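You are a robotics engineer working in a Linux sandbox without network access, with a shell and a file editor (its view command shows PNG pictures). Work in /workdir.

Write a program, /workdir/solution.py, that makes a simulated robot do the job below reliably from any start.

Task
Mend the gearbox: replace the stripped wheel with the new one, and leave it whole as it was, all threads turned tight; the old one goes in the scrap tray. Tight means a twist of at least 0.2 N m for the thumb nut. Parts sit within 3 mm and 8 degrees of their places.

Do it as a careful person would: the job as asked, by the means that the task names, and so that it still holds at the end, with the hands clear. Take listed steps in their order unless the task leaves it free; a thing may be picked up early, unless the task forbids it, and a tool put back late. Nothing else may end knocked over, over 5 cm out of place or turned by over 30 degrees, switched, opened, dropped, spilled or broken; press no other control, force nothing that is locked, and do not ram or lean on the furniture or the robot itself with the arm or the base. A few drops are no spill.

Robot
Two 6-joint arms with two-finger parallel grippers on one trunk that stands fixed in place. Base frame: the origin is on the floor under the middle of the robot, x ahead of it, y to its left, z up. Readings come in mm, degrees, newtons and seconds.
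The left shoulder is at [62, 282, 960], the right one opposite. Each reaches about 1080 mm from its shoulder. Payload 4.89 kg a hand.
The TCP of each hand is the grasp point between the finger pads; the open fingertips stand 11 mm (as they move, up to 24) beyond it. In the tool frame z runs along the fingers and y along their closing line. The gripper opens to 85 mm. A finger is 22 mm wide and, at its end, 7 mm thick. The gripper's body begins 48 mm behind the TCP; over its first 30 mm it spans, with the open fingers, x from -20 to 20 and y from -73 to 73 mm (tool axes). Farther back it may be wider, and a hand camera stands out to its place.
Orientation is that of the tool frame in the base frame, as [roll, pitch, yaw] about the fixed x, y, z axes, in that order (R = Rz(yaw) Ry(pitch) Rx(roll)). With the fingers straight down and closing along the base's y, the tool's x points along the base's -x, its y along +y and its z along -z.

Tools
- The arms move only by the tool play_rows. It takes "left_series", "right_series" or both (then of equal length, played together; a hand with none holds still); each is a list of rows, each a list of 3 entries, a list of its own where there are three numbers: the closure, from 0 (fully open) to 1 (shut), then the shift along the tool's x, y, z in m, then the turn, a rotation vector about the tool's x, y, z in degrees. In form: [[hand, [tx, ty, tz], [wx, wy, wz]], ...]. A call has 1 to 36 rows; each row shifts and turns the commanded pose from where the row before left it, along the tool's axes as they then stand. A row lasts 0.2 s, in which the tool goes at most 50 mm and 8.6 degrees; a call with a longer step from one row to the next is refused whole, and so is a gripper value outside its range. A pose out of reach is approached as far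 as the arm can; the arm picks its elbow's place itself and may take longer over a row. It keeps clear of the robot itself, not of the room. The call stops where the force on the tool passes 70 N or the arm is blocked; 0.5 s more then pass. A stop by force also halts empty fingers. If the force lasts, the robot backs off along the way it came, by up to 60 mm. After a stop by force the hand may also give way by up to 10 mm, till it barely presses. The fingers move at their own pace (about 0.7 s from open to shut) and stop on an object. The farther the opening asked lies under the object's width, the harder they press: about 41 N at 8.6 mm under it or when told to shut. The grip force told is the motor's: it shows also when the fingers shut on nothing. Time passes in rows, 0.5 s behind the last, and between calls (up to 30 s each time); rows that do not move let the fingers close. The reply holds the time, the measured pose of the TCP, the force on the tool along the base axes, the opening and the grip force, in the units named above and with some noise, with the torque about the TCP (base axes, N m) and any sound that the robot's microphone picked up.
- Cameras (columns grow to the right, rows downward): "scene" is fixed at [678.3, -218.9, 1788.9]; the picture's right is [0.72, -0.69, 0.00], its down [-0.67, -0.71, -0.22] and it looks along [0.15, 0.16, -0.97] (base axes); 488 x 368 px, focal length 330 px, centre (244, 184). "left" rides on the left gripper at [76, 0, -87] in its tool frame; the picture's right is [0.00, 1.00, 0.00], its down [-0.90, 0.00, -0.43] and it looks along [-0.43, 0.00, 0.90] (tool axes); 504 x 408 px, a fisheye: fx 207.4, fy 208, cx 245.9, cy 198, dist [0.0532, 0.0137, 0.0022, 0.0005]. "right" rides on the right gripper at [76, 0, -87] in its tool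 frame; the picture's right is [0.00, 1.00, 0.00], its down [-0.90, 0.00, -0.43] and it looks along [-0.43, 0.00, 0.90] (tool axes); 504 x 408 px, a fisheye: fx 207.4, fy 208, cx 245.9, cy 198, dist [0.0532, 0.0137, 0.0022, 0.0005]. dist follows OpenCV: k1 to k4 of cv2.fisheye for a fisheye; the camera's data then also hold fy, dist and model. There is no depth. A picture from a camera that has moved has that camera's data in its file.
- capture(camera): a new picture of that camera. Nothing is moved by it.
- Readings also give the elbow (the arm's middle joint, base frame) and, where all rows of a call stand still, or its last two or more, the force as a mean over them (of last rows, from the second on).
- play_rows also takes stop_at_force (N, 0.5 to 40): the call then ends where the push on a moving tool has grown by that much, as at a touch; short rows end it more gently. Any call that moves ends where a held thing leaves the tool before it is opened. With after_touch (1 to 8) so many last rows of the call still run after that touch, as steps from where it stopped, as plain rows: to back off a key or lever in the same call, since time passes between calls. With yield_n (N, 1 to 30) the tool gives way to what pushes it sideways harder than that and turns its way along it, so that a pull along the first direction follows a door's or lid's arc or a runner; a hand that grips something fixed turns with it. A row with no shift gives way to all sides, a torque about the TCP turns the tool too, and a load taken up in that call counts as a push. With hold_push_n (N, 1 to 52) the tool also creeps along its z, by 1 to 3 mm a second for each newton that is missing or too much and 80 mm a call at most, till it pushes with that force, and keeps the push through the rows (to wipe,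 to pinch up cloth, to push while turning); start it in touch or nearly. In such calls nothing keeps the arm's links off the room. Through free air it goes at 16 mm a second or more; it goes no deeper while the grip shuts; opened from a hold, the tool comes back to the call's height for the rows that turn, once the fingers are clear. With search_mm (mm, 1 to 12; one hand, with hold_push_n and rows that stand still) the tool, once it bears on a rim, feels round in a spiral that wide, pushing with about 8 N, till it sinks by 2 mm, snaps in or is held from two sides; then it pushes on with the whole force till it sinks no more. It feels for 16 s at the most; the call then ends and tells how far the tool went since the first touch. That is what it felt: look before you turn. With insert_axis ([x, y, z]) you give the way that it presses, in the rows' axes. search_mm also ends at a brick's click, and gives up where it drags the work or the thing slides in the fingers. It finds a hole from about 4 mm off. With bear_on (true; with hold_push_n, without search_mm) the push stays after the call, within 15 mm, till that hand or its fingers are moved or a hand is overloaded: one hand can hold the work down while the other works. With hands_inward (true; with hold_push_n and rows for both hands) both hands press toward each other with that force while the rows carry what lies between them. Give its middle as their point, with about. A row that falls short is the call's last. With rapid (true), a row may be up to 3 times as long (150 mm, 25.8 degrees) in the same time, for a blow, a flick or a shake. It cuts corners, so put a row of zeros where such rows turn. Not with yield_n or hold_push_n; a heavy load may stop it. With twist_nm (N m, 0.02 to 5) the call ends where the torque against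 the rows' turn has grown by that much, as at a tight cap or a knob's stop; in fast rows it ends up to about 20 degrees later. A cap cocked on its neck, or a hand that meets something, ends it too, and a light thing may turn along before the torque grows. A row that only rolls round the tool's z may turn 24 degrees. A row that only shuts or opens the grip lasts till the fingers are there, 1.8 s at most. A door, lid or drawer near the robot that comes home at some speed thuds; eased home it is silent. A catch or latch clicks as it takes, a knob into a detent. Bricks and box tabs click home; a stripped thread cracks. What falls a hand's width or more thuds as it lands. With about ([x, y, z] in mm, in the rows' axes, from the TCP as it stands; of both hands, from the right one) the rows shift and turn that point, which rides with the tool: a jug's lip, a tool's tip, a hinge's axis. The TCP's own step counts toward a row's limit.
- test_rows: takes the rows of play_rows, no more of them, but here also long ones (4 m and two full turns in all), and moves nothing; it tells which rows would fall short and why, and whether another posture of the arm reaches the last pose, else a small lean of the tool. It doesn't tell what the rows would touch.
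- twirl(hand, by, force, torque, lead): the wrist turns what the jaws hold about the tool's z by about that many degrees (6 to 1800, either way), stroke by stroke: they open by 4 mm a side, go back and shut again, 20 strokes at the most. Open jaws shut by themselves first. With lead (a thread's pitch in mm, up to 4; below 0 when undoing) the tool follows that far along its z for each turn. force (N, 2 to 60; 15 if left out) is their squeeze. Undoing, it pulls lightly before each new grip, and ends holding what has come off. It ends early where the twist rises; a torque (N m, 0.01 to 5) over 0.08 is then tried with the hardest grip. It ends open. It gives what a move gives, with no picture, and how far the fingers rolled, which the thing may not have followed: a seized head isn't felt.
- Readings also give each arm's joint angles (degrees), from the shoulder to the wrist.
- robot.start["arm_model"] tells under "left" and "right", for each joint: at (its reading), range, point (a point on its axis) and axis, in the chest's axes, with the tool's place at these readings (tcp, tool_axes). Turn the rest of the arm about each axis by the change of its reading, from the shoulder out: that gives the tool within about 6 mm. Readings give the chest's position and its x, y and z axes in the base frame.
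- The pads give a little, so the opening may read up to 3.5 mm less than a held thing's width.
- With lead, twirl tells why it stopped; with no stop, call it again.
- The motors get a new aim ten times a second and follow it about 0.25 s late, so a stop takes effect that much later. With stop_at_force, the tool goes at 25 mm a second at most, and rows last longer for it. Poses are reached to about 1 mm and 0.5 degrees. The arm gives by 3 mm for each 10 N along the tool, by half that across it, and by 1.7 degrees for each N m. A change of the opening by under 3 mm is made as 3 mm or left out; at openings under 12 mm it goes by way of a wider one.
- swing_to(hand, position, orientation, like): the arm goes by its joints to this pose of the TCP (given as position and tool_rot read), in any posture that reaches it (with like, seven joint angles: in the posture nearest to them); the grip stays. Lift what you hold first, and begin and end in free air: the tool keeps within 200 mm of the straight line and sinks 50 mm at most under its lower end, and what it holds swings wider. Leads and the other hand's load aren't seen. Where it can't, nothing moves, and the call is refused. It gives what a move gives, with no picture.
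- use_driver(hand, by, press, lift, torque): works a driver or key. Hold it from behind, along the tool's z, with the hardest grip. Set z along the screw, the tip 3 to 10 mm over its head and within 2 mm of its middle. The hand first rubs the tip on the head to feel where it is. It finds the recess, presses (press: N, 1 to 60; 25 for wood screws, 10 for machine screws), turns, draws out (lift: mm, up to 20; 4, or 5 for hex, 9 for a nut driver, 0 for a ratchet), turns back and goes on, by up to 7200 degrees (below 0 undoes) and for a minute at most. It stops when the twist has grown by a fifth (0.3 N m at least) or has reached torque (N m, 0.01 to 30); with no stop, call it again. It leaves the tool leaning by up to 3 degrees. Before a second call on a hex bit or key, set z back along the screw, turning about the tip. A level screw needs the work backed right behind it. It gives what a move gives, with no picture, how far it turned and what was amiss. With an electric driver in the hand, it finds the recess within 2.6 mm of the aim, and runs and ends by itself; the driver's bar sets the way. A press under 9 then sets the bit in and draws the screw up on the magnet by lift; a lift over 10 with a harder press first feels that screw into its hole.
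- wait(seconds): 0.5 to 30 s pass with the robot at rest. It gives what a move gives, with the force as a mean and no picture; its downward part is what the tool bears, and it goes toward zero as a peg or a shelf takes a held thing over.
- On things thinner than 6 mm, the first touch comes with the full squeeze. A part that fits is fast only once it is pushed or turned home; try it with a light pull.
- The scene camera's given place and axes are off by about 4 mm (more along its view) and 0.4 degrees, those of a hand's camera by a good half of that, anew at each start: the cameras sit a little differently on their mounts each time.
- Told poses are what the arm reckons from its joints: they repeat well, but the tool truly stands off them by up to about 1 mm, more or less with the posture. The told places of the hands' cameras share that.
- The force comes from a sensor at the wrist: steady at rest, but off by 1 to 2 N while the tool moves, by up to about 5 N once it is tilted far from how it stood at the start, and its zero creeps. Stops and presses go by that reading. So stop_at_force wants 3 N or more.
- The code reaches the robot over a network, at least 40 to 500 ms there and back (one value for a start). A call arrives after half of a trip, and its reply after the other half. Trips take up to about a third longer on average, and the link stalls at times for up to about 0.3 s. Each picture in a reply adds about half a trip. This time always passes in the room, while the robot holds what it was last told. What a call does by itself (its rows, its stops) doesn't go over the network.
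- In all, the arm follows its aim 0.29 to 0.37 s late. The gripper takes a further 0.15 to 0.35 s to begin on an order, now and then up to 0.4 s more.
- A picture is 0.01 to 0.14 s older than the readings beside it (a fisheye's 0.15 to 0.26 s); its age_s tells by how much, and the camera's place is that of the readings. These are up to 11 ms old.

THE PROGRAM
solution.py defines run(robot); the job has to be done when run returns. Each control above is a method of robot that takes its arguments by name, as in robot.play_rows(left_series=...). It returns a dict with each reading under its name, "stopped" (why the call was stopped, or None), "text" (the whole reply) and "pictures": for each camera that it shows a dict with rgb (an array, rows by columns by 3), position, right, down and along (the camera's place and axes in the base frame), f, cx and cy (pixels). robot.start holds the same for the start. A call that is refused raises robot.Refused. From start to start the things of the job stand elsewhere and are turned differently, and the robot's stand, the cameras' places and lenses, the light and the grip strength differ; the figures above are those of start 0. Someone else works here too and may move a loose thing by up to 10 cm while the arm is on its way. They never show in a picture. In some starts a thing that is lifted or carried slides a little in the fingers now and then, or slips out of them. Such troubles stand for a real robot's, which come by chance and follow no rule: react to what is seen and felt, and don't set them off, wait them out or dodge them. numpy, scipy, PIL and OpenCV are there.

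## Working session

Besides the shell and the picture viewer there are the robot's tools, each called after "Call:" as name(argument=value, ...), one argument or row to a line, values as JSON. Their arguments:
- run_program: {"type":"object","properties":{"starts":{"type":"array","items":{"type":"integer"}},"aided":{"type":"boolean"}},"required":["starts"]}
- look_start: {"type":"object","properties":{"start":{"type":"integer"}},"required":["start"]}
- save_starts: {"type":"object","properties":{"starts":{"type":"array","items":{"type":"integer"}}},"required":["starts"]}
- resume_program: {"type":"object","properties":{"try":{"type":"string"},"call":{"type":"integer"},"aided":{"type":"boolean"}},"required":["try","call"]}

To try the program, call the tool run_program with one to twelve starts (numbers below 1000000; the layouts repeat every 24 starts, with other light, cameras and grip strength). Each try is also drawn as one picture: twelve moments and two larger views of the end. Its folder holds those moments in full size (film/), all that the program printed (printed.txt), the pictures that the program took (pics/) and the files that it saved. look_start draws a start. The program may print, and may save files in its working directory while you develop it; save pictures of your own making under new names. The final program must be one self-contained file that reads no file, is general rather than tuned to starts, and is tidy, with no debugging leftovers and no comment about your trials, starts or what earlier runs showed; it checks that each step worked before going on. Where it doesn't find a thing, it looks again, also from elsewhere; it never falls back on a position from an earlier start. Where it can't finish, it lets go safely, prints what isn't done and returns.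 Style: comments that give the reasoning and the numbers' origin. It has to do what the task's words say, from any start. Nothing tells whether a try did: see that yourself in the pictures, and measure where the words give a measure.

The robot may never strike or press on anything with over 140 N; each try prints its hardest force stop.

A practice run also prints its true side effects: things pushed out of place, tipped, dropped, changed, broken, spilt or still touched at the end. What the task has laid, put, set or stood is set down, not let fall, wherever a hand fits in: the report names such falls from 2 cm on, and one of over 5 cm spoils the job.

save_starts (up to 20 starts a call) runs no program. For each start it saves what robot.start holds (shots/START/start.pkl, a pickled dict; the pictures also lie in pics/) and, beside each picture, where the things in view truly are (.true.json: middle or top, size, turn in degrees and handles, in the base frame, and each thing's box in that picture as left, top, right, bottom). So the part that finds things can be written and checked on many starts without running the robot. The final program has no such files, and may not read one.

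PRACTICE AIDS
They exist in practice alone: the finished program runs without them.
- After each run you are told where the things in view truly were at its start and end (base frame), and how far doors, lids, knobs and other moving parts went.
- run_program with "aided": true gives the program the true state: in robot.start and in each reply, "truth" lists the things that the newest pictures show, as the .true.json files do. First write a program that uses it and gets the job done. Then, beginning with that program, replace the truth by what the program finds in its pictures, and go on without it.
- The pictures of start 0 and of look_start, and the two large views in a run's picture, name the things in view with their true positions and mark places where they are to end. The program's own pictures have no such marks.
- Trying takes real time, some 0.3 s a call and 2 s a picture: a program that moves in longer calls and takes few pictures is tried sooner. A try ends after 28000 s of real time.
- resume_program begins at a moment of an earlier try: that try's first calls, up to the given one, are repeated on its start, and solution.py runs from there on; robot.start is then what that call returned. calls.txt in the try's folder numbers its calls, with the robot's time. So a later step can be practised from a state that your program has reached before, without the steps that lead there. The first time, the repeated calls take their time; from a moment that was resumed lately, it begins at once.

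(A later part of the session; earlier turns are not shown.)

```bash
cd /workdir && cat src/c_vision.py
```

```text
# ---------------------------------------------------------------------------------------------
# Seeing
# ---------------------------------------------------------------------------------------------

CAMERA = np.array([76.0, 0.0, -87.0])       # a hand camera's place in its tool's frame


def tip_length(gap):
    """How far the fingertips stand past the TCP: they swing on 57 mm links, from 11 mm open."""
    return np.sqrt(57.15 ** 2 - (gap / 2 - 5.4) ** 2) - 32.2


class View:
    """A picture with its camera. Colours are given relative to the table's, which takes out
    each camera's brightness and colour cast."""

    def __init__(self, picture, table, hand=None):
        self.lens = picture
        # A hand's picture tells a place that is up to 2 mm off the one that follows from the
        # tool's reading. The hand is steered by that reading, so it is the one to go by.
        self.told_at = hand.at + hand.axes @ CAMERA if hand else np.array(picture["position"], float)
        self.told_axes = np.array([picture["right"], picture["down"], picture["along"]], float).T
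        self.tool = (hand.at.copy(), hand.axes.copy(), hand.gap) if hand else None
        self.usable = np.ones(picture["rgb"].shape[:2], np.uint8)
        self.mount(hand.mount if hand else np.zeros(6))
        self.image = cv2.GaussianBlur(picture["rgb"].astype(np.float32), (0, 0), 0.7)
        # Most of the working area in front of the robot is bare table in any picture.
        x, y = np.meshgrid(np.arange(660.0, 1040.0, 12.0), np.arange(-540.0, 541.0, 12.0))
        points = np.stack([x, y, np.full_like(x, table)], axis=-1)
        seen = self.sees(points) & self.steep(points)
        colours = self.colour(points)[seen] if seen.sum() > 30 else self.image.reshape(-1, 3)
        self.image /= np.maximum(np.median(colours, axis=0), 10.0)

    def mount(self, error):
        """Correct the told camera pose by a shift and a turn in the camera's own axes."""
        self.calibrated = error.any()
        self.at = self.told_at + self.told_axes @ error[:3]
        self.axes = self.told_axes @ Rotation.from_rotvec(error[3:], degrees=True).as_matrix()

    def project(self, points):
        q = (points - self.at) @ self.axes
        lens = self.lens
        if lens.get("model") == "fisheye":
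            r = np.hypot(q[..., 0], q[..., 1]) + 1e-9
            angle = np.arctan2(r, q[..., 2])
            scale = angle * np.polyval([*lens["dist"][::-1], 1.0], angle ** 2) / r
        else:
            scale = 1.0 / np.maximum(q[..., 2], 1e-3)
        return (lens["cx"] + lens["f"] * scale * q[..., 0],
                lens["cy"] + lens.get("fy", lens["f"]) * scale * q[..., 1])

    def colour(self, points):
        """Colours at a two-dimensional array of points."""
        u, v = self.project(points)
        return cv2.remap(self.image, u.astype(np.float32), v.astype(np.float32), cv2.INTER_LINEAR)

    def steep(self, points):
        """Within 63 degrees of straight down, where things do not hide much behind them."""
        ray = points - self.at
        return np.hypot(ray[..., 0], ray[..., 1]) < -2.0 * ray[..., 2]

    def ignore_disc(self, middle, radius):
        rim = middle + radius * np.array([heading(angle) for angle in range(0, 360, 15)])
        cv2.fillPoly(self.usable, [np.column_stack(self.project(rim)).round().astype(np.int32)], 0)

    def keep_to(self, cells, z):
        """Ignore all that is not seen against these cells of the table."""
        points = np.column_stack([GRID[cells], np.full(cells.sum(), z)])
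        u, v = self.project(points)
        shown = np.histogram2d(v, u, [np.arange(size + 1) for size in self.usable.shape])[0] > 0
        self.usable &= ndimage.binary_dilation(shown, iterations=3)     # cells lie up to 4 px apart

    def sees(self, points):
        """In the usable part of the picture, and not behind the camera's own gripper."""
        u, v = self.project(points)
        height, width = self.image.shape[:2]
        seen = (u > 2) & (u < width - 3) & (v > 2) & (v < height - 3)
        seen &= self.usable[np.clip(v, 0, height - 1).astype(int), np.clip(u, 0, width - 1).astype(int)] > 0
        if self.tool is None:
            return seen
        seen &= np.hypot(u - self.lens["cx"], v - self.lens["cy"]) < 0.47 * width
        tcp, axes, gap = self.tool
        eye, ray = (self.at - tcp) @ axes, (points - self.at) @ axes
        tip = tip_length(gap)
        # Where does the ray pass the fingers' front, middle and back? They are 22 mm wide,
        # their links spread behind the pads, and the body begins 48 mm behind the TCP.
        for x in (12.0, 0.0, -11.0):
            share = (x - eye[0]) / np.minimum(ray[..., 0], -1e-6)
            y, z = abs(eye[1] + share * ray[..., 1]), eye[2] + share * ray[..., 2]
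            outer = gap / 2 + 14.0 + 1.2 * np.maximum(tip - 22.0 - z, 0.0)
            finger = (z < tip + 2.0) & (y > gap / 2 - 1.0) & (y < outer)
            seen &= ~((share < 1.0) & (finger | (z < -38.0)))
        return seen


def edge_marks(view, edges, pose, span):
    """Seek each model edge within span along its normal.

    Returns the rows that were found, the camera's rays to them, and how many were in sight.
    """
    points, normals = place(pose, edges[:, :3]), edges[:, 3:6] @ turn(pose[3]).T
    seen = view.sees(points + normals) & view.sees(points - normals)
    edges, points, normals = edges[seen], points[seen], normals[seen]
    if len(edges) == 0:
        return edges, points, 0
    step = 0.2
    offsets = np.arange(-span - 1.0, span + 1.01, step)
    colours = view.colour(points[:, None] + offsets[:, None] * normals[:, None])
    profile = (colours * edges[:, None, 6:]).sum(axis=-1)
    fall = -ndimage.gaussian_filter1d(profile, 0.4 / step, axis=1, order=1, mode="nearest") / step
    # Of two edges alike, prefer the nearer one.
    peak = (fall * np.exp(-0.5 * (offsets / span) ** 2))[:, 2:-2].argmax(axis=1) + 2
    rows = np.arange(len(edges))
    for _ in range(3):
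        peak = np.clip(peak + np.sign(fall[rows, peak + 1] - fall[rows, peak - 1]).astype(int)
                       * (np.maximum(fall[rows, peak + 1], fall[rows, peak - 1]) > fall[rows, peak]),
                       1, len(offsets) - 2)
    before, top, after = (fall[rows, peak + k] for k in (-1, 0, 1))
    found = (top > 0.08) & (top >= before) & (top >= after)     # grain stays under 0.05 a mm
    shift = offsets[peak] + step * 0.5 * (after - before) / np.maximum(2 * top - before - after, 1e-6)
    rays = (points + shift[:, None] * normals - view.at) @ view.axes
    return edges[found], rays[found], len(edges)


def misses(view, edges, rays, pose):
    """How far each marked edge lies off the model's, along its normal."""
    points, normals = place(pose, edges[:, :3]), edges[:, 3:6] @ turn(pose[3]).T
    rays = rays @ view.axes.T
    hits = view.at + rays * ((points[:, 2] - view.at[2]) / rays[:, 2])[:, None]
    return ((hits - points) * normals).sum(axis=1)


def best_overlay(view, kind, guess, span, yaw_span):
    """Coarse pose: try the edge model on a grid of places and yaws round the guess."""
    step = 2.5 if kind.radius > 40 else 1.2
    edges = kind.edges[::2] if kind.radius > 40 else kind.edges
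    count = int(np.ceil(span / step))
    shifts = step * np.array([(i, j, 0.0) for i in range(-count, count + 1)
                              for j in range(-count, count + 1)])
    yaw_span = min(yaw_span, kind.symmetry / 2)
    middle = place(guess, kind.middle)
    best, best_score = guess, -np.inf
    for yaw in guess[3] + np.linspace(-yaw_span, yaw_span, int(yaw_span / 1.25) + 1):
        origin = middle - turn(yaw) @ kind.middle
        points = place(np.append(origin, yaw), edges[:, :3]) + shifts[:, None]
        reach = edges[:, 3:6] @ turn(yaw).T * 0.8 * step
        fall = ((view.colour(points - reach) - view.colour(points + reach)) * edges[:, 6:]).sum(axis=-1)
        scores = (np.tanh(fall / 0.6) * view.sees(points[len(shifts) // 2])).sum(axis=1)
        if scores.max() > best_score:
            best, best_score = np.append(origin + shifts[scores.argmax()], yaw), scores.max()
    return best


def closeness(view, kind, pose):
    edges, rays, _ = edge_marks(view, kind.edges, pose, 1.2)
    return np.maximum(1.0 - misses(view, edges, rays, pose) ** 2, 0.0).sum() if len(edges) else 0.0


def fit(view, kind, guess, span=5.0, yaw_span=5.0):
    """Pose of a thing that lies level near the guess, and the share of its edges that agree."""
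    pose = best_overlay(view, kind, np.array(guess, float), span, yaw_span)
    # A camera that is not calibrated may sit several mm off along its view, which scales what it shows.
    free = [0, 1] + [2] * (not view.calibrated) + [3] * (kind.symmetry > 0)
    for reach in (2.5, 1.5, 1.2):
        edges, rays, in_sight = edge_marks(view, kind.edges, pose, reach)
        if len(edges) < 12:
            return pose, 0.0

        def residuals(values):
            pose[free] = values
            return np.append(misses(view, edges, rays, pose), 0.25 * (pose[2] - guess[2]))

        lowest, highest = np.full(4, -np.inf), np.full(4, np.inf)
        lowest[2], highest[2] = guess[2] - 14.0, guess[2] + 14.0
        pose[free] = least_squares(residuals, pose[free], bounds=(lowest[free], highest[free]),
                                   loss="soft_l1", f_scale=0.4).x
    agreeing = (abs(misses(view, edges, rays, pose)) < 0.9).sum()
    if yaw_span > 3.0:
        pose = max((pose + [0.0, 0.0, 0.0, by] for by in kind.twins), key=lambda p: closeness(view, kind, p))
    pose[2] = guess[2]
    return pose, agreeing / max(in_sight, 0.5 * len(kind.edges))


def fit_mount(views, kind, poses):
    """The hand camera's mounting error, from views of one thing taken at several yaws and
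    heights: the error turns with the hand and the thing does not.

    Returns the error, the thing's pose and the median miss of the edges.
    """
    pose = np.mean(poses, axis=0)
    prior = np.array([3.0, 3.0, 3.0, 0.3, 0.3, 0.3])    # the told size of the error

    def residuals(values):
        pose[[0, 1, 3]] = values[6:]
        for view in views:
            view.mount(values[:6])
        return np.concatenate([misses(view, *mark, pose) for view, mark in zip(views, marks)]
                              + [0.5 * values[:6] / prior])

    values = np.concatenate([np.zeros(6), pose[[0, 1, 3]]])
    for reach in (3.0, 1.5):
        marks = [edge_marks(view, kind.edges, own, reach)[:2] for view, own in zip(views, poses)]
        values = least_squares(residuals, values, loss="soft_l1", f_scale=0.3).x
        miss = np.median(abs(residuals(values)))
        poses = [pose] * len(views)
    return values[:6], pose, miss


# The table as seen from above, in cells of 2.5 mm: all that the arms can reach of it.
CELL = 2.5
GRID = np.stack(np.meshgrid(np.arange(520.0, 1180.0, CELL), np.arange(-700.0, 700.0, CELL),
                            indexing="ij"), axis=-1)


def from_above(view, z):
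    points = np.dstack([GRID, np.full(GRID.shape[:2], z)])
    return view.colour(points), view.sees(points) & view.steep(points)


def blobs(view, kind, z):
    """Places where a disc of the kind's size and colour lies with bare table round it.

    The table round it tells a part from its picture on the leaflet. Returns (score, xy) pairs.
    """
    colours, seen = from_above(view, z + kind.face)
    count = int((kind.radius * 1.3 + 16.0) / CELL)
    r = CELL * np.hypot(*np.mgrid[-count:count + 1, -count:count + 1])

    def share(mask, where):
        kernel = where.astype(np.float32) / where.sum()
        return cv2.filter2D((mask & seen).astype(np.float32), -1, kernel)

    own = kind.colour(colours)
    rim = (r > kind.radius * 1.3 + 4.0) & (r <= count * CELL)
    inside = share(own, r < kind.radius)
    round_it = share(seen, rim) + 1e-3
    score = inside * (1.0 - share(own, rim) / round_it) * share(is_table(colours), rim) / round_it
    score *= round_it > 0.4
    peaks = (score == ndimage.maximum_filter(score, int(2 * kind.radius / CELL))) & (score > 0.2)
    return [(score[i, j], GRID[i, j]) for i, j in np.argwhere(peaks)]


def table_top(views, z):
    """Which cells lie within the table's near edge and its two ends.

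    Shaded floor can have the table's colour. But an edge is a long straight step that falls on
    the same cells from every camera, which nothing on the floor does.
    """
    steps, weight = np.zeros(GRID.shape[:2]), np.zeros(GRID.shape[:2])
    for view in views:
        colours, seen = from_above(view, z)
        seen = ndimage.binary_erosion(seen, iterations=3)
        # The spread of colour over 12 mm, which takes in the cameras' errors; grain has under 0.1.
        spread = ndimage.morphological_gradient(colours, size=(5, 5, 1)).max(axis=-1)
        steps += seen * np.clip((spread - 0.1) / 0.15, 0.0, 1.0)
        weight += seen
    inside = np.ones(weight.shape, bool)
    for outward, band in ((180.0, abs(GRID[..., 1]) < 450.0), (90.0, GRID[..., 1] > 400.0),
                          (-90.0, GRID[..., 1] < -400.0)):
        used = band & inside & (GRID[..., 0] < 1000.0) & (weight > 0)
        lines = []
        for angle in outward + np.arange(-8.0, 8.1, 0.5):
            out = GRID @ heading(angle)[:2]
            bins = ((out[used] - out.min()) / CELL).astype(int)
            # A line that is seen over less than 300 mm counts for less.
            cells = np.maximum(np.bincount(bins), 300.0 / CELL)
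            share = ndimage.uniform_filter1d(np.bincount(bins, steps[used] / weight[used]) / cells, 3)
            lines.append((share.max(), angle, out.min() + CELL * share.argmax()))
        share, angle, offset = max(lines)
        if share > 0.55:
            inside &= GRID @ heading(angle)[:2] < offset - 5.0
    return inside


# ----- a part that has fallen, and may lie anyhow on anything -----

def tipped(yaw, tilt):
    """Axes of a part whose top leans toward the heading `yaw`."""
    return turn(yaw) @ Rotation.from_euler("y", tilt, degrees=True).as_matrix()


def own_colour(kind, colours):
    """How surely a colour is the kind's own, from 0 to 1.

    Brass has a warmth of 0.65, and 0.3 or less where it glares. White, which may be glare, and
    the stripped wheel, at 0.27, count neither for nor against it.
    """
    if kind.colour is is_brass:
        bright = np.clip((colours[..., 0] - 1.7) / 0.5, 0.0, 1.0)
        warm = warmth(colours) + 0.27 * bright
        return np.clip((warm - 0.1) / 0.35, 0.0, 1.0) * ~is_red(colours)
    return kind.colour(colours).astype(float)


def agreed_spots(views, near, size, sureness):
    """Points within 160 mm of a point on the table that show the same from every camera, the
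    surest first. `sureness` gives 0 to 1 for a view and points; `size` is a thing's radius."""
    step = size / 4.0
    across, up = np.arange(-160.0, 161.0, step), np.arange(4.0, 95.0, step)
    points = near + np.stack(np.meshgrid(across, across, up, indexing="ij"), axis=-1)
    rows = points.reshape(len(across), -1, 3)
    seen = np.array([view.sees(rows) for view in views])
    votes = np.array([sureness(view, rows) for view in views])
    share = (votes * seen).sum(axis=0) / np.maximum(seen.sum(axis=0), 2.5)
    share = ndimage.gaussian_filter(share.reshape(points.shape[:3]) ** 3, 2.0, mode="nearest")
    peaks = (share == ndimage.maximum_filter(share, 9)) & (share > 0.08)
    return points[peaks][np.argsort(-share[peaks])]


def fit_level(views, kind, guess):
    """Pose of a part that lies level at whatever height, or None: the rays from the cameras
    through the middle of its face have to meet."""
    face = kind.middle + [0.0, 0.0, kind.face]
    for span, yaw_span in ((0.5 * kind.radius, 45.0 if kind is COVER else 7.0), (2.0, 3.0), (1.0, 0.0)):
        fits = [(view.at, *fit(view, kind, guess, span, yaw_span)) for view in views]
        fits = [(eye, pose) for eye, pose, agreement in fits if agreement > kind.agreement - 0.1 * (span > 1.0)]
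        if len(fits) < 3:
            return None
        across = np.vstack([np.linalg.svd([place(pose, face) - eye])[2][1:] for eye, pose in fits])
        offsets = (across * np.repeat([eye for eye, _ in fits], 2, axis=0)).sum(axis=1)
        meeting, yaw = np.linalg.lstsq(across, offsets, rcond=None)[0], fits[0][1][3]
        guess = np.append(meeting - turn(yaw) @ face, yaw)
    return guess if abs(across @ meeting - offsets).max() < 1.0 else None


def inside_outline(kind, origin, axes, eyes, rays):
    """How far inside a part's outline each ray passes; below 0 if it misses."""
    eyes, rays = (eyes - origin) @ axes, rays @ axes

    def crossing(z):
        return eyes[:, :2] + rays[:, :2] * (z - eyes[:, 2:]) / (rays[:, 2:] + 1e-9)

    depths = [(BOX_HALF - abs(crossing(2.5) - BOX_MIDDLE[:2])).min(axis=1)] if kind is COVER else []
    for low, high, radius in kind.drums:
        start = crossing(low)
        run = crossing(high) - start
        share = np.clip(-(start * run).sum(axis=1) / ((run * run).sum(axis=1) + 1e-9), 0.0, 1.0)
        depths.append(radius - np.hypot(*(start + share[:, None] * run).T))
    depth = np.max(depths, axis=0)
    if kind.bore:
        widest = np.maximum(*(np.hypot(*crossing(z).T) for z in (0.0, kind.drums[-1][1])))
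        depth = np.minimum(depth, widest - kind.bore)
    return depth


def lowest(kind, origin, axis):
    """The height of a round part's lowest point."""
    slope = np.hypot(axis[0], axis[1])
    return origin[2] + min(z * axis[2] - drum[2] * slope for drum in kind.drums for z in drum[:2])


def fit_outline(views, kind, spot, starts, table, propped):
    """Lay a part's outline over its colour in several views, trying each of the axes `starts`.
    The part rests on the table, unless there are things about on which it may be `propped`.

    Returns a score, near 1 if the colour fills the outline and ends there, and the part's origin
    and axes.
    """
    half = 1.5 * kind.radius + 12.0
    patch = np.dstack(np.meshgrid(*[np.linspace(-half, half, 40)] * 2))
    samples = []
    for view in views:
        points = spot + patch @ np.linalg.svd([spot - view.at])[2][1:]      # square to the ray
        colours, seen = own_colour(kind, view.colour(points)), view.sees(points)
        samples.append((np.tile(view.at, (seen.sum(), 1)), points[seen] - view.at, colours[seen]))
    eyes, rays, colours = map(np.concatenate, zip(*samples))
    middle = kind.middle + [0.0, 0.0, kind.drums[-1][1] / 2]

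    def pose(values, start):
        axes = Rotation.from_rotvec(values[3:] / kind.radius).as_matrix() @ start
        return spot + values[:3] - axes @ middle, axes

    def outline(origin, axes, blur):
        return 0.5 + 0.5 * np.tanh(inside_outline(kind, origin, axes, eyes, rays) / blur)

    def residuals(values, start, blur):
        origin, axes = pose(values, start)
        # A nut's head looks the same upside down; it is its height that tells.
        off = lowest(kind, origin, axes[:, 2]) - table
        off = 0.0 if propped and off > 0.0 else off
        return np.concatenate([outline(origin, axes, blur) - colours, 0.02 * values, [1.5 * off]])

    fits = []
    for start in starts:
        values = np.zeros(6)
        for blur in (half / 12.0, half / 30.0):
            result = least_squares(residuals, values, args=(start, blur), ftol=1e-3, max_nfev=15)
            values = result.x
        fits.append((result.cost, *pose(values, start)))
    _, origin, axes = min(fits, key=lambda f: f[0])
    depth = inside_outline(kind, origin, axes, eyes, rays)
    inside, round_it = colours[depth > 0.5], colours[(depth < -2.0) & (depth > -9.0)]
    return inside.sum() / max(len(inside), 150) - 0.6 * round_it.sum() / max(len(round_it), 1), origin, axes


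def square_hole(view, points):
    """How much the picture at these points looks like the dark hole in a white wheel's end."""
    light = np.minimum(lightness(view.image), 2.5)
    # From 200 mm the hole is 11 px wide; closing over 15 px fills it, but not the wider shadows.
    filled = cv2.morphologyEx(light, cv2.MORPH_CLOSE, cv2.getStructuringElement(cv2.MORPH_ELLIPSE, (19, 19)))
    dark = cv2.morphologyEx((filled - light) * (filled > 1.55), cv2.MORPH_OPEN, np.ones((5, 5), np.uint8))
    u, v = (c.astype(np.float32) for c in view.project(points))
    return cv2.remap(np.clip(dark / 0.6, 0.0, 1.0), u, v, cv2.INTER_LINEAR)
```

```bash
cd /workdir && cat src/d_hand.py && sed -n 1,330p src/e_job.py
```

```text
# ---------------------------------------------------------------------------------------------
# Moving
# ---------------------------------------------------------------------------------------------

STILL = [0.0, 0.0, 0.0]
OPEN, SHUT = 85.0, 0.0
ROLL_ROW = 23.5         # a row that only rolls may turn 24 degrees
ROLL_LIMIT = 166.0      # the last joint ends at 175 degrees either way
# Upper arm and forearm add up to 817 mm (arm_model). At 800 the elbow is still bent by 23
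# degrees, enough to move cleanly in every direction; a look may use nearly all of it.
WORK_STRETCH, FULL_STRETCH = 800.0, 807.0


def attitude(yaw, lean=0.0):
    """Tool axes: fingers down, closing across the heading `yaw`, the camera behind them, and
    the fingertips swung forward by `lean`. Leaning so keeps the pads upright."""
    return turn(yaw) @ Rotation.from_euler("y", -lean, degrees=True).as_matrix() @ np.diag([-1.0, 1.0, -1.0])


def closure(gap):
    return float(np.clip(1.0 - gap / OPEN, 0.0, 1.0))


class Hand:
    """One arm with its gripper and camera."""

    def __init__(self, robot, side):
        self.robot, self.side = robot, side
        self.sign = 1.0 if side == "left" else -1.0
        self.base = np.add(robot.start["chest position"], robot.start["arm_model"][side]["point"][0])
        self.mount = np.zeros(6)
        self.load = None            # the kind of part held
        self.grip = None            # that part's origin in the tool's frame, and its yaw to the tool
        self.level_lean = 0.0       # the lean at which it hangs level
        self.read(robot.start)
        self.asked_gap = self.gap
        # Rows count from the commanded pose, which no reading tells, so it is followed here.
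        self.aim_at, self.aim_axes = self.at.copy(), self.axes.copy()

    def read(self, reply):
        side = self.side
        self.at = np.array(reply[side + "_position"], float)
        self.axes = Rotation.from_euler("xyz", reply[side + "_tool_rot"], degrees=True).as_matrix()
        self.gap = reply[side + "_finger_gap"]
        self.force = np.array(reply.get(side + "_mean force", reply[side + "_wrist_force"]), float)
        self.torque = np.array(reply[side + "_ft_torque"], float)
        self.joints = reply[side + "_joint angles"]
        # The first and the last joint tell which full turn the yaw is in.
        by_joints = self.sign * (self.joints[6] - self.joints[0])
        self.yaw = by_joints + wrap(bearing(self.axes[:, 1]) - 90.0 - by_joints)
        self.lean = np.degrees(np.arctan2(self.axes[:, 2] @ heading(self.yaw), -self.axes[2, 2]))

    # ----- reach -----

    def wrist(self, tcp, yaw, lean=0.0):
        """The three wrist joints' places and the heading of the arm's plane.

        From arm_model: the last joint lies 242 mm behind the TCP and 134 mm inward of the arm's
        plane; a link of 100 mm, square to the tool, leads to the joint before it.
        """
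        along = attitude(yaw, lean)[:, 2]
        last = tcp - 242.0 * along
        offset = np.degrees(np.arcsin(min(134.0 / apart(last, self.base), 1.0)))
        plane = bearing(last - self.base) + self.sign * offset
        link = np.cross(along, heading(plane + 90.0))
        middle = last - 100.0 * link / np.linalg.norm(link)
        return last, middle, middle + self.sign * 134.0 * heading(plane + 90.0), plane

    def stretch(self, tcp, yaw=0.0, lean=0.0):
        return np.linalg.norm(self.wrist(tcp, yaw, lean)[2] - self.base)

    def easy_yaw(self, tcp):
        """The yaw at which the last joint stands in the middle of its range."""
        return self.wrist(tcp, 0.0)[3]

    def kept_yaw(self, tcp):
        """The present yaw, or the nearest to it that the last joint allows at that place."""
        easy = self.easy_yaw(tcp)
        spare = ROLL_LIMIT - 16.0 - abs(self.lean)
        return float(np.clip(self.yaw, easy - spare, easy + spare))

    def reaches(self, tcp, yaw=None, lean=0.0, limit=WORK_STRETCH):
        easy = self.easy_yaw(tcp)
        yaw = easy if yaw is None else yaw
        return abs(yaw - easy) < ROLL_LIMIT - 0.5 * abs(lean) and self.stretch(tcp, yaw, lean) < limit

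    def balls(self, tcp, yaw, lean, gap):
        """Hand and wrist as balls (x, y, z, radius); the first six are the fingers."""
        tip, half = tip_length(gap), gap / 2
        finger = [(0, s * y, z, r) for y, z, r in ((half + 3, tip - 10, 13), (half + 6, tip - 28, 14),
                                                   (half + 18, tip - 48, 19)) for s in (-1, 1)]
        body = [(0, s * y, z, 22) for y, z in ((half + 30, -45), (45, -68)) for s in (-1, 1)]
        body += [(0, 0, z, r) for z, r in ((-75, 40), (-105, 42), (-140, 45), (-180, 48))]
        camera = [(76, 0, -92, 32), (55, 0, -120, 28)]
        own = np.array(finger + body + camera, float)
        own[:, :3] = tcp + own[:, :3] @ attitude(yaw, lean).T
        last, middle, first, _ = self.wrist(tcp, yaw, lean)
        joints = [last, last - 35.0 * attitude(yaw, lean)[:, 2], (last + middle) / 2, middle,
                  (middle + first) / 2, first]
        return np.vstack([own, [np.append(point, 60.0) for point in joints]])

    # ----- rows -----

    def rows_through(self, poses, gap):
        rows, at, axes = [], self.aim_at, self.aim_axes
        for next_at, next_axes in poses:
            rows.append([closure(gap), (axes.T @ (next_at - at) / 1000.0).tolist(),
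                         Rotation.from_matrix(axes.T @ next_axes).as_rotvec(degrees=True).tolist()])
            at, axes = next_at, next_axes
        return rows

    def play(self, rows, **options):
        """Play rows; returns why they were stopped, or None."""
        for first in range(0, len(rows), 36):
            batch = rows[first:first + 36]
            reply = self.robot.play_rows(**{self.side + "_series": batch}, **options)
            self.read(reply)
            for _, shift, roll in batch:
                self.aim_at = self.aim_at + self.aim_axes @ shift * 1000.0
                self.aim_axes = self.aim_axes @ Rotation.from_rotvec(roll, degrees=True).as_matrix()
            stopped = reply["stopped"] or ("out of reach" if "out of reach" in reply["text"] else None)
            self.follow_aim(stopped)
            # The pads give by up to 3.5 mm; fingers that have shut further hold nothing.
            if self.load and self.gap < self.load.width - 5.0:
                raise Slipped(self.load.name)
            if stopped:
                return stopped
        return None

    def can_follow(self, waypoints):
        """Would the arm get through these (tcp, yaw, lean), with the other arm where it is?"""
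        starts = [(self.aim_at, self.yaw, self.lean), *waypoints]
        poses = [pose for start, end in zip(starts, waypoints) for pose in self.line(start, end)]
        rows = self.rows_through(poses[::-1][::len(poses) // 36 + 1][::-1], self.asked_gap)
        return "fall short" not in self.robot.test_rows(**{self.side + "_series": rows})["text"]

    def follow_aim(self, stopped):
        """A stop puts the commanded pose where the tool got to. Otherwise a free tool stands
        within 0.7 mm of it, so the readings only nudge the reckoning; a loaded one stands
        off by up to 0.6 mm a newton."""
        error = self.at - self.aim_at
        twist = Rotation.from_matrix(self.aim_axes.T @ self.axes).as_rotvec(degrees=True)
        if stopped or np.linalg.norm(error) > 4.0 + 0.7 * np.linalg.norm(self.force):
            self.aim_at, self.aim_axes = self.at.copy(), self.axes.copy()
        elif np.linalg.norm(self.force) < 3.0:
            self.aim_at = self.at - np.clip(0.8 * error, -0.7, 0.7)
            rest = Rotation.from_rotvec(-np.clip(0.8 * twist, -0.3, 0.3), degrees=True)
            self.aim_axes = self.axes @ rest.as_matrix()

    def line(self, start, end, step=40.0):
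        """Poses along a straight line between two (tcp, yaw, lean), one for each row."""
        (at, yaw, lean), (to, to_yaw, to_lean) = start, end
        turning = np.hypot(to_yaw - yaw, to_lean - lean)
        count = int(np.ceil(max(np.linalg.norm(to - at) / step, turning / 7.5, 1.0)))
        shares = np.arange(1, count + 1) / count
        if np.linalg.norm(to - at) > 50.0:      # ease in and out, for the sake of what is carried
            shares = np.concatenate([[shares[0] / 3], shares[:-1], [1 - shares[0] / 3, 1.0]])
        return [(at + s * (to - at), attitude(yaw + s * (to_yaw - yaw), lean + s * (to_lean - lean)))
                for s in shares]

    def roll_rows(self, by, gap, sink=0.0, row=ROLL_ROW):
        """Rows that raise the yaw by `by` (the tool's z points down) while sinking along z."""
        count = int(np.ceil(abs(by) / row))
        return [[closure(gap), [0.0, 0.0, sink / count / 1000.0], [0.0, 0.0, -by / count]]] * count

    def move(self, to=None, yaw=None, lean=None, gap=None, step=40.0, rest=0, **options):
        """Go straight to a pose and stand for `rest` rows. Returns why it stopped, or None."""
        to = self.aim_at if to is None else np.array(to, float)
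        yaw = self.yaw if yaw is None else yaw
        lean = round(self.lean / 5.0) * 5.0 if lean is None else lean     # leans go in fives
        lean = self.level_lean if self.load else lean
        self.asked_gap = self.asked_gap if gap is None else gap
        if abs(yaw - self.yaw) > 45.0 and abs(self.lean) < 2.0 and lean == 0.0:
            # Rolling on the spot is three times as fast; keep within the joint's range here.
            easy = self.easy_yaw(self.at)
            by = np.clip(yaw, easy - ROLL_LIMIT, easy + ROLL_LIMIT) - self.yaw
            if abs(by) > 1.0:
                self.play(self.roll_rows(by, self.asked_gap))
        poses = self.line((self.aim_at, self.yaw, self.lean), (to, yaw, lean), step)
        rows = self.rows_through(poses, self.asked_gap) + [[closure(self.asked_gap), STILL, STILL]] * rest
        return self.play(rows, **options)

    def go(self, to=None, yaw=None, lean=None, gap=None, **options):
        """A move through free air, which has to arrive."""
        to = self.aim_at if to is None else np.array(to, float)
        for _ in range(2):
            stopped = self.move(to, yaw, lean, gap, **options)
            turned = yaw is None or abs(self.yaw - yaw) < 3.0
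            if np.linalg.norm(self.at - to) < 4.0 and turned:
                return
            if stopped and "force" in stopped:
                break
            if stopped and (apart(self.at, to) > 6.0 or not turned):
                # Between two poses at the end of the reach the straight way may leave it.
                inward = 50.0 * heading(bearing(self.base - to))
                self.move(self.at + inward)
                self.move(at_height(to + inward, max(to[2], self.at[2])), yaw, lean, gap)
        raise Unfinished(f"the {self.side} hand did not get to {np.round(to)} ({stopped})")

    def travel(self, to, yaw, lean, floor, gap=None, **options):
        """Up to the height `floor` if below it, across, then down."""
        to = np.array(to, float)
        yaw = self.kept_yaw(to) if yaw is None else yaw
        if self.at[2] < floor - 3.0:
            self.go(at_height(self.aim_at, floor), step=20.0)
        if to[2] < floor - 3.0:
            self.go(at_height(to, floor), yaw, lean, gap)
        self.go(to, yaw, lean, gap, **options)

    def align(self, to, yaw):
        """The joints move in steps worth about 1.2 mm at the tool, so correct by the reading."""
        self.move(to, yaw, step=10.0)
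        for _ in range(3):
            error = at_height(to - self.at, 0.0)
            if np.linalg.norm(error) < 0.55 and abs(yaw - self.yaw) < 0.4:
                break
            self.move(self.aim_at + 0.7 * error, yaw)

    def feel_to(self, z, force=4.0, step=2.0, **options):
        """Go straight up or down to a height, but stop at a touch. True if it touched."""
        count = int(np.ceil(abs(z - self.aim_at[2]) / step)) + 1
        shift = self.aim_axes.T @ [0.0, 0.0, (z - self.aim_at[2]) / count / 1000.0]
        rows = [[closure(self.asked_gap), shift.tolist(), STILL]] * count
        return self.play(rows, stop_at_force=force, **options) is not None

    def set_gap(self, gap):
        self.asked_gap = gap
        self.play([[closure(gap), STILL, STILL]] * 3)

    def settle(self):
        """Stand still and read the force as a mean."""
        self.read(self.robot.wait(seconds=0.5))
        return self

    def view(self, table):
        return View(self.robot.capture(camera=self.side)["pictures"][self.side], table, self)

    # ----- the held part -----

    def hold(self, kind, pose):
        self.load, self.level_lean = kind, round(self.lean / 5.0) * 5.0
        self.grip = self.axes.T @ (pose[:3] - self.at), pose[3] - self.yaw

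    def held_pose(self):
        return np.append(self.at + self.axes @ self.grip[0], self.yaw + self.grip[1])

    def tcp_for(self, point, yaw):
        """Where the TCP has to be for the held part's origin to lie at a point."""
        return point[:3] - attitude(yaw, self.level_lean) @ self.grip[0]

    def release(self, gap):
        self.load = None
        self.set_gap(gap)


# ---------------------------------------------------------------------------------------------
# The job
# ---------------------------------------------------------------------------------------------

# Over the table: a held part's underside when carried, 8 mm clear of the gearbox's top, and
# the TCP of an empty hand, whose tips then clear it by 13 mm or more.
CARRY, ROAM = BOX_TOP + 8.0, BOX_TOP + 38.0
NUT_FREE_GAP = 34.0     # 4.5 mm beside the nut; the turning fingers stay 9 mm off the boss
NUT_SPIN_GAP = 19.0     # squeezes with about 20 N, ample for a free-running nut
THREAD = 6.3            # a nut set on its stud stands this far over its seat
STROKE = 325.0          # nearly the whole range of the last joint
TIGHT = 0.2             # asked by the task
TIGHTEN_TO = 0.28       # leaves room for the torque reading's noise of 0.03 N m
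SWEEP = 50.0            # of a stroke under load, with the helper close by
STEADY_PUSH = 20.0      # the housing alone turns at 0.19 N m; under this push at over 0.6

HEAP = 32.0             # how far over the gearbox's top a fallen part may stand
LEANS = (0.0, 15.0, -15.0, 35.0, -30.0, -45.0)      # past these the camera or the wrist nears the table
SWERVES = sorted(np.arange(-90.0, 91.0, 15.0), key=abs)     # yaws to try, from the wanted one

NUTS = {f"thumb nut {number}": stud for number, stud in enumerate(STUDS, 1)}
KINDS = {kind.name: kind for kind in (OLD_WHEEL, NEW_WHEEL, BUSH, COVER, TRAY)} | dict.fromkeys(NUTS, NUT)
# Where each part's underside belongs, in the gearbox's frame.
PLACES = {name: np.array([0.0, 0.0, z]) for name, z in (
    (OLD_WHEEL.name, WHEEL_SEAT), (NEW_WHEEL.name, WHEEL_SEAT), (BUSH.name, WHEEL_SEAT + WHEEL_FACE),
    (COVER.name, HOUSING_TOP))} | {name: stud + [0.0, 0.0, COVER_TOP] for name, stud in NUTS.items()}


class Job:
< truncated lines 285-296 >
...             # name -> pose of the things on the table
        self.raised = dict.fromkeys(NUTS, 0.0)      # how far over its seat each nut is on its stud
        self.carried = None         # name of the part that was gripped last
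        self.misses = 0             # grasps that found nothing, in this step
        self.fallen = None          # if that part has slipped: about where it is

    @property
    def covered(self):
        return COVER.name in self.fitted

    # ----- looking -----

    def other(self, hand):
        return self.hands[hand is self.hands[0]]

    def rest(self, hand):
        """Back from the table, clear of all that the other hand reaches."""
        to = np.array([440.0, hand.sign * 370.0, self.table + 320.0])
        if np.linalg.norm(hand.at - to) > 20.0:
            hand.travel(to, 0.0, 0.0, self.floor(hand) + 30.0, gap=None if hand.load else OPEN)

    def picture(self, hand):
        view = hand.view(self.table)
        if hand.load:
            middle = place(hand.held_pose(), hand.load.middle + [0.0, 0.0, hand.load.face])
            view.ignore_disc(middle, 1.3 * hand.load.radius)
        return view

    def survey(self, again=0):
        """Views of the whole table: from both hands, from elsewhere each time, and the scene's.

        They also give the map of bare table.
        """
        x, y, z, lean = ((700.0, 290.0, 300.0, 20.0), (760.0, 170.0, 260.0, 10.0),
                         (700.0, 400.0, 340.0, 30.0))[again % 3]
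        views = []
        for hand in sorted(self.hands, key=lambda h: -h.at[0]):
            hand.travel([x, hand.sign * y, self.table + z], 0.0, lean, self.floor(hand) + 30.0,
                        gap=None if hand.load else OPEN, rest=2)
            views.append(self.picture(hand))
            self.rest(hand)
        views.append(View(self.robot.capture(camera="scene")["pictures"]["scene"], self.table))
        if self.top is None:
            self.top = table_top(views, self.table)
        # A tall thing hides the table behind it from one camera only, so pool the views.
        votes = np.zeros(self.top.shape)
        for view in views:
            colours, seen = from_above(view, self.table)
            votes += seen * np.where(is_table(colours), 1.0, -0.9)
        self.bare = ndimage.binary_closing(votes > 0, iterations=2) & self.top     # specks are grain
        return views

    def look_pose(self, hand, point, ahead, height, yaw=None):
        """A pose in reach with the point `height` past the TCP and `ahead` toward the camera,
        where the fingers hide none of it; upright and near the present yaw if that can be.

        A loaded hand may not lean to get farther, so it looks from where it gets to.
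        """
        easy = hand.easy_yaw(point)
        yaw = hand.yaw if yaw is None else yaw
        yaws = sorted([yaw, *(easy + np.arange(-150.0, 151.0, 15.0))], key=lambda y: abs(y - yaw))
        choices = [(lean, 0.0) for lean in (0.0, 15.0, 30.0, 45.0)]
        if hand.load:
            choices = [(hand.level_lean, short) for short in (0.0, 30.0, 60.0, 90.0, 120.0)]
        for (lean, short), yaw in itertools.product(choices, yaws):
            tcp = point - attitude(yaw, lean) @ [ahead, 0.0, height] - short * heading(easy)
            tcp[2] = max(tcp[2], self.floor(hand))
            if hand.reaches(tcp, yaw, lean, FULL_STRETCH):
                return tcp, yaw, lean
        return None

    def floor(self, hand):
        """The lowest height at which the TCP may travel."""
        heap = 0.0 if self.fallen is None else HEAP
        return self.table + heap + (CARRY + hand.load.depth if hand.load else ROAM)

    def look(self, hand, kind, guess, span=8.0, yaw_span=10.0, yaw=None, height=0.0):
        """Go over a thing and measure its pose. Returns the pose or None, and the view."""
        point = place(guess, kind.middle + [0.0, 0.0, kind.face])
        ahead = 45.0 + (0.0 if not hand.load else 10.0 + hand.load.radius)
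        where = self.look_pose(hand, point, ahead, 50.0 + height, yaw)
        if where is None:
            return None, None
        self.make_way(hand)
        # A picture is up to 0.26 s old, so the arm stands for two rows first.
        hand.travel(*where, self.floor(hand), gap=None if hand.load else OPEN, rest=2)
        view = self.picture(hand)
        pose, agreement = fit(view, kind, guess, span, yaw_span)
        if agreement < kind.agreement:
            # It may have been moved a little and still be in this picture.
            for _, xy in sorted(blobs(view, kind, guess[2]), key=lambda b: apart(b[1], point))[:2]:
                if apart(xy, point) < 130.0 and not self.taken(xy, kind, guess):
                    pose, agreement = fit(view, kind, self.pose_at(kind, xy, guess[2]), 10.0, 180.0)
                    if agreement >= kind.agreement:
                        break
        if agreement < kind.agreement:
            return None, view
        if apart(place(pose, kind.middle), point) > 20.0:       # seen at a slant: look squarely
            return self.look(hand, kind, pose, 6.0, 6.0, yaw, height)
        return pose, view

    def make_way(self, hand):
        self.rest(self.other(hand))

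    @staticmethod
    def pose_at(kind, xy, z):
        return np.append(at_height(xy, z) - kind.middle, 0.0)

    def taken(self, xy, kind, but=None, margin=0.0):
        """Is this the place of another known thing than the one last seen at `but`?"""
        things = [(place(pose, KINDS[name].middle), KINDS[name].radius)
                  for name, pose in self.lying.items() if but is None or apart(pose, but) > 1.0]
        if self.box is not None and kind is not HOUSING and (kind is not COVER or not self.covered):
            things.append((place(self.box, BOX_MIDDLE), 60.0))
        return any(apart(xy, middle) < radius + margin for middle, radius in things)

    def nearer(self, point):
        return min(self.hands, key=lambda hand: apart(point, hand.base))

    def sightings(self, kind, z, last=None):
        """Yields the likeliest places of a thing that was at `last`, from up to three surveys."""
        for again in range(3):
            spots = [b for view in self.survey(again) for b in blobs(view, kind, z)]
            tried = []
            for _, xy in sorted(spots, key=lambda b: -b[0]):
                if len(tried) < 4 and not self.taken(xy, kind, last) and all(apart(xy, t) > 25.0 for t in tried):
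                    tried.append(xy)
                    yield xy

    def search(self, kind, z, last=None, hand=None):
        """Find a thing anywhere on the table: spot it from afar, then make sure from close by."""
        for xy in self.sightings(kind, z, last):
            for looker in ([hand] if hand else []) + [self.nearer(xy)]:
                pose, view = self.look(looker, kind, self.pose_at(kind, xy, z), 14.0, 180.0, height=kind.stand_off)
                if pose is not None:
                    return pose
                if view is not None:
                    break
        raise Unfinished(f"the {kind.name} is nowhere to be seen")

    def find(self, name, hand):
        """Measure a thing on the table, with this hand if it gets there; search if it is gone."""
        kind = KINDS[name]
        pose = None
        for looker in (hand, self.other(hand)) if name in self.lying else ():
            pose, view = self.look(looker, kind, self.lying[name], 10.0, 180.0, height=kind.stand_off)
            if view is not None:
                break
        if pose is None:
            pose = self.search(kind, self.table, self.lying.get(name), hand)
        self.lying[name] = pose
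        return pose

    def find_box(self, yaw=None, moved_by_me=False):
        """Measure the gearbox with the worker's camera, by its cover or by its open top."""
        kind, up = (COVER, HOUSING_TOP) if self.covered else (HOUSING, 0.0)
        lift = np.array([0.0, 0.0, up, 0.0])
        pose, view = self.look(self.worker, kind, self.box + lift, 8.0, 15.0, yaw)
        if pose is None:
            found = self.search(kind, self.table + up, hand=self.worker)
            pose, view = self.look(self.worker, kind, found, yaw=yaw)
            if pose is None:
                raise Unfinished("the worker's camera does not make out the gearbox")
        pose = pose - lift
        pose[3] = self.box[3] + wrap(pose[3] - self.box[3])
        if apart(pose, self.box) > 15.0 and not moved_by_me:
            self.home = self.home + pose - self.box     # someone else wants it there now
        self.box = pose
        return view

    # ----- getting ready -----

    def prepare(self):
        """Find the things, choose the worker, feel the table and calibrate the worker's camera."""
        views = self.survey()
        # Closing by 130 mm fills in the gearbox and the tray, but not the leaflet, which is 420 wide.
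        near_bare = ndimage.distance_transform_edt(~self.bare) * CELL < 130.0
        self.ground = self.top & (ndimage.distance_transform_edt(near_bare) * CELL > 127.0)
        for kind in (NEW_WHEEL, TRAY):
            spots = [b for view in views for b in blobs(view, kind, self.table)]
            if spots:
                self.lying[kind.name] = self.pose_at(kind, max(spots, key=lambda b: b[0])[1], self.table)
        spots = [b for view in views for b in blobs(view, COVER, self.table + HOUSING_TOP)]
        cover = None
        if spots:
            xy = max(spots, key=lambda b: b[0])[1]
            guess = self.pose_at(COVER, xy, self.table + HOUSING_TOP)
            cover = self.look(self.nearer(xy), COVER, guess, 14.0, 180.0, height=30.0)[0]
        if cover is None:
            cover = self.search(COVER, self.table + HOUSING_TOP)
        self.box = cover - [0.0, 0.0, HOUSING_TOP, 0.0]
        self.home = self.box.copy()
        self.worker = min(self.hands, key=lambda hand: self.box_stretch(hand, self.box))
        self.helper = self.other(self.worker)
        self.feel_table()
        self.find_box()
        self.bring_box_into_reach()
        self.calibrate()

    def box_stretch(self, hand, box):
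        """The most that the arm has to stretch for a nut carried over its stud."""
        return max(hand.stretch(stud + [0.0, 0.0, CARRY + NUT.depth]) for stud in place(box, STUDS))

    def feel_table(self):
        hand = self.worker
        for _ in range(3):
            spot = self.free_spot([(hand, 0.0)], NUT.room)
            if spot is None:
                self.survey(1)
                continue
            self.make_way(hand)
            hand.travel(at_height(spot, self.table + ROAM), None, 0.0, self.floor(hand), gap=NUT.width)
            hand.feel_to(self.table + 40.0, step=5.0)
            touched = hand.feel_to(self.table + 10.0)
            height = hand.at[2] - tip_length(hand.gap)
            hand.go(at_height(hand.at, self.table + ROAM))
            if touched and abs(height - self.table) < 12.0:     # else it met a thing, or nothing
                for pose in (self.box, self.home, *self.lying.values()):
                    pose[2] = height
                self.table = height
                return
            self.survey()
        raise Unfinished("the table was not felt where it is seen")

    def calibrate(self):
        """The camera sits some 2 mm off its told place, twice what the fits allow."""
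        hand = self.worker
        for _ in range(3):
            easy = hand.easy_yaw(self.box[:3])
            views, poses = [], []
            for yaw, height in ((135.0, 0.0), (45.0, 0.0), (0.0, 90.0), (-45.0, 0.0), (-135.0, 0.0)):
                guess = self.box + [0.0, 0.0, HOUSING_TOP, 0.0]
                pose, view = self.look(hand, COVER, guess, yaw=easy + yaw, height=height)
                if pose is not None:
                    views.append(view)
                    poses.append(pose + [0.0, 0.0, 0.0, guess[3] - pose[3] + wrap(pose[3] - guess[3])])
            if len(views) >= 4 and np.ptp(poses, axis=0)[:2].max() < 15.0:
                mount, pose, miss = fit_mount(views, COVER, poses)
                if miss < 0.4:
                    hand.mount, self.box = mount, pose - [0.0, 0.0, HOUSING_TOP, 0.0]
                    return
            self.find_box()
        raise Unfinished("the hand camera could not be calibrated")

    def bring_box_into_reach(self):
        """A nut can only be turned by an upright hand; draw the box nearer if one is too far."""
        if self.box_stretch(self.worker, self.box) > WORK_STRETCH + 3.0:
            self.draw_box_nearer(10.0, lambda box: True)

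    def draw_box_nearer(self, least, suits):
        """Slide the gearbox by `least` or more, to the nearest pose within reach that suits."""
        inward = bearing(self.worker.base - self.box[:3])
        for spin, distance, swerve in itertools.product((0.0, 40.0, -40.0), np.arange(least, 170.0, least / 2),
                                                        (0.0, 25.0, -25.0, 50.0, -50.0)):
            box = self.box + np.append(distance * heading(inward + swerve), spin)
            if (self.box_stretch(self.worker, box) < WORK_STRETCH - 3.0 and self.room_for_box(box)
                    and self.room_for_box((self.box + box) / 2) and suits(box)):
                return self.slide_box(box)
        raise Unfinished("there is no room for the gearbox where the hands can work on it")

    def room_for_box(self, box):
        on_table = self.top[np.linalg.norm(GRID - place(box, BOX_MIDDLE)[:2], axis=-1) < 65.0].all()
        return on_table and all(
            apart(place(box, part), place(pose, KINDS[name].middle)) > radius + 1.25 * KINDS[name].radius
            for name, pose in self.lying.items() for part, radius in ((BOX_MIDDLE, 80.0), (EYE, 22.0)))

    def slide_box(self, to):
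        """Slide the shut gearbox over the table by its boss, which is gripped between the nuts."""
        hand = self.worker
        if len(self.fitted & set(NUTS)) == 0:
            raise Unfinished("the open gearbox is out of reach")
        boss = self.box + [0.0, 0.0, HOUSING_TOP, 0.0]
        yaw, lean = self.grasp_attitude(hand, COVER, [boss, to + boss - self.box], self.box[3] + 90.0)
        if yaw is None:
            raise Unfinished("the gearbox is out of reach")
        self.grasp(hand, COVER, boss, yaw, lean)
        yaw += to[3] - self.box[3]
        try:
            # It slides at about 3 N; four times that means that something is in its way.
            hand.move(at_height(hand.tcp_for(to, yaw), hand.aim_at[2]), yaw, step=4.0, stop_at_force=12.0)
        except Slipped:
            pass        # it stays on the table, and the look below tells where
        self.box = np.append(at_height(hand.held_pose(), self.table), hand.held_pose()[3])
        hand.release(COVER.width + 14.0)
        self.find_box(moved_by_me=True)

    # ----- picking and laying down -----

    def free_spot(self, reach, room, near=None, kept=()):
        """The nearest place with `room` of bare table all round, or None.
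```

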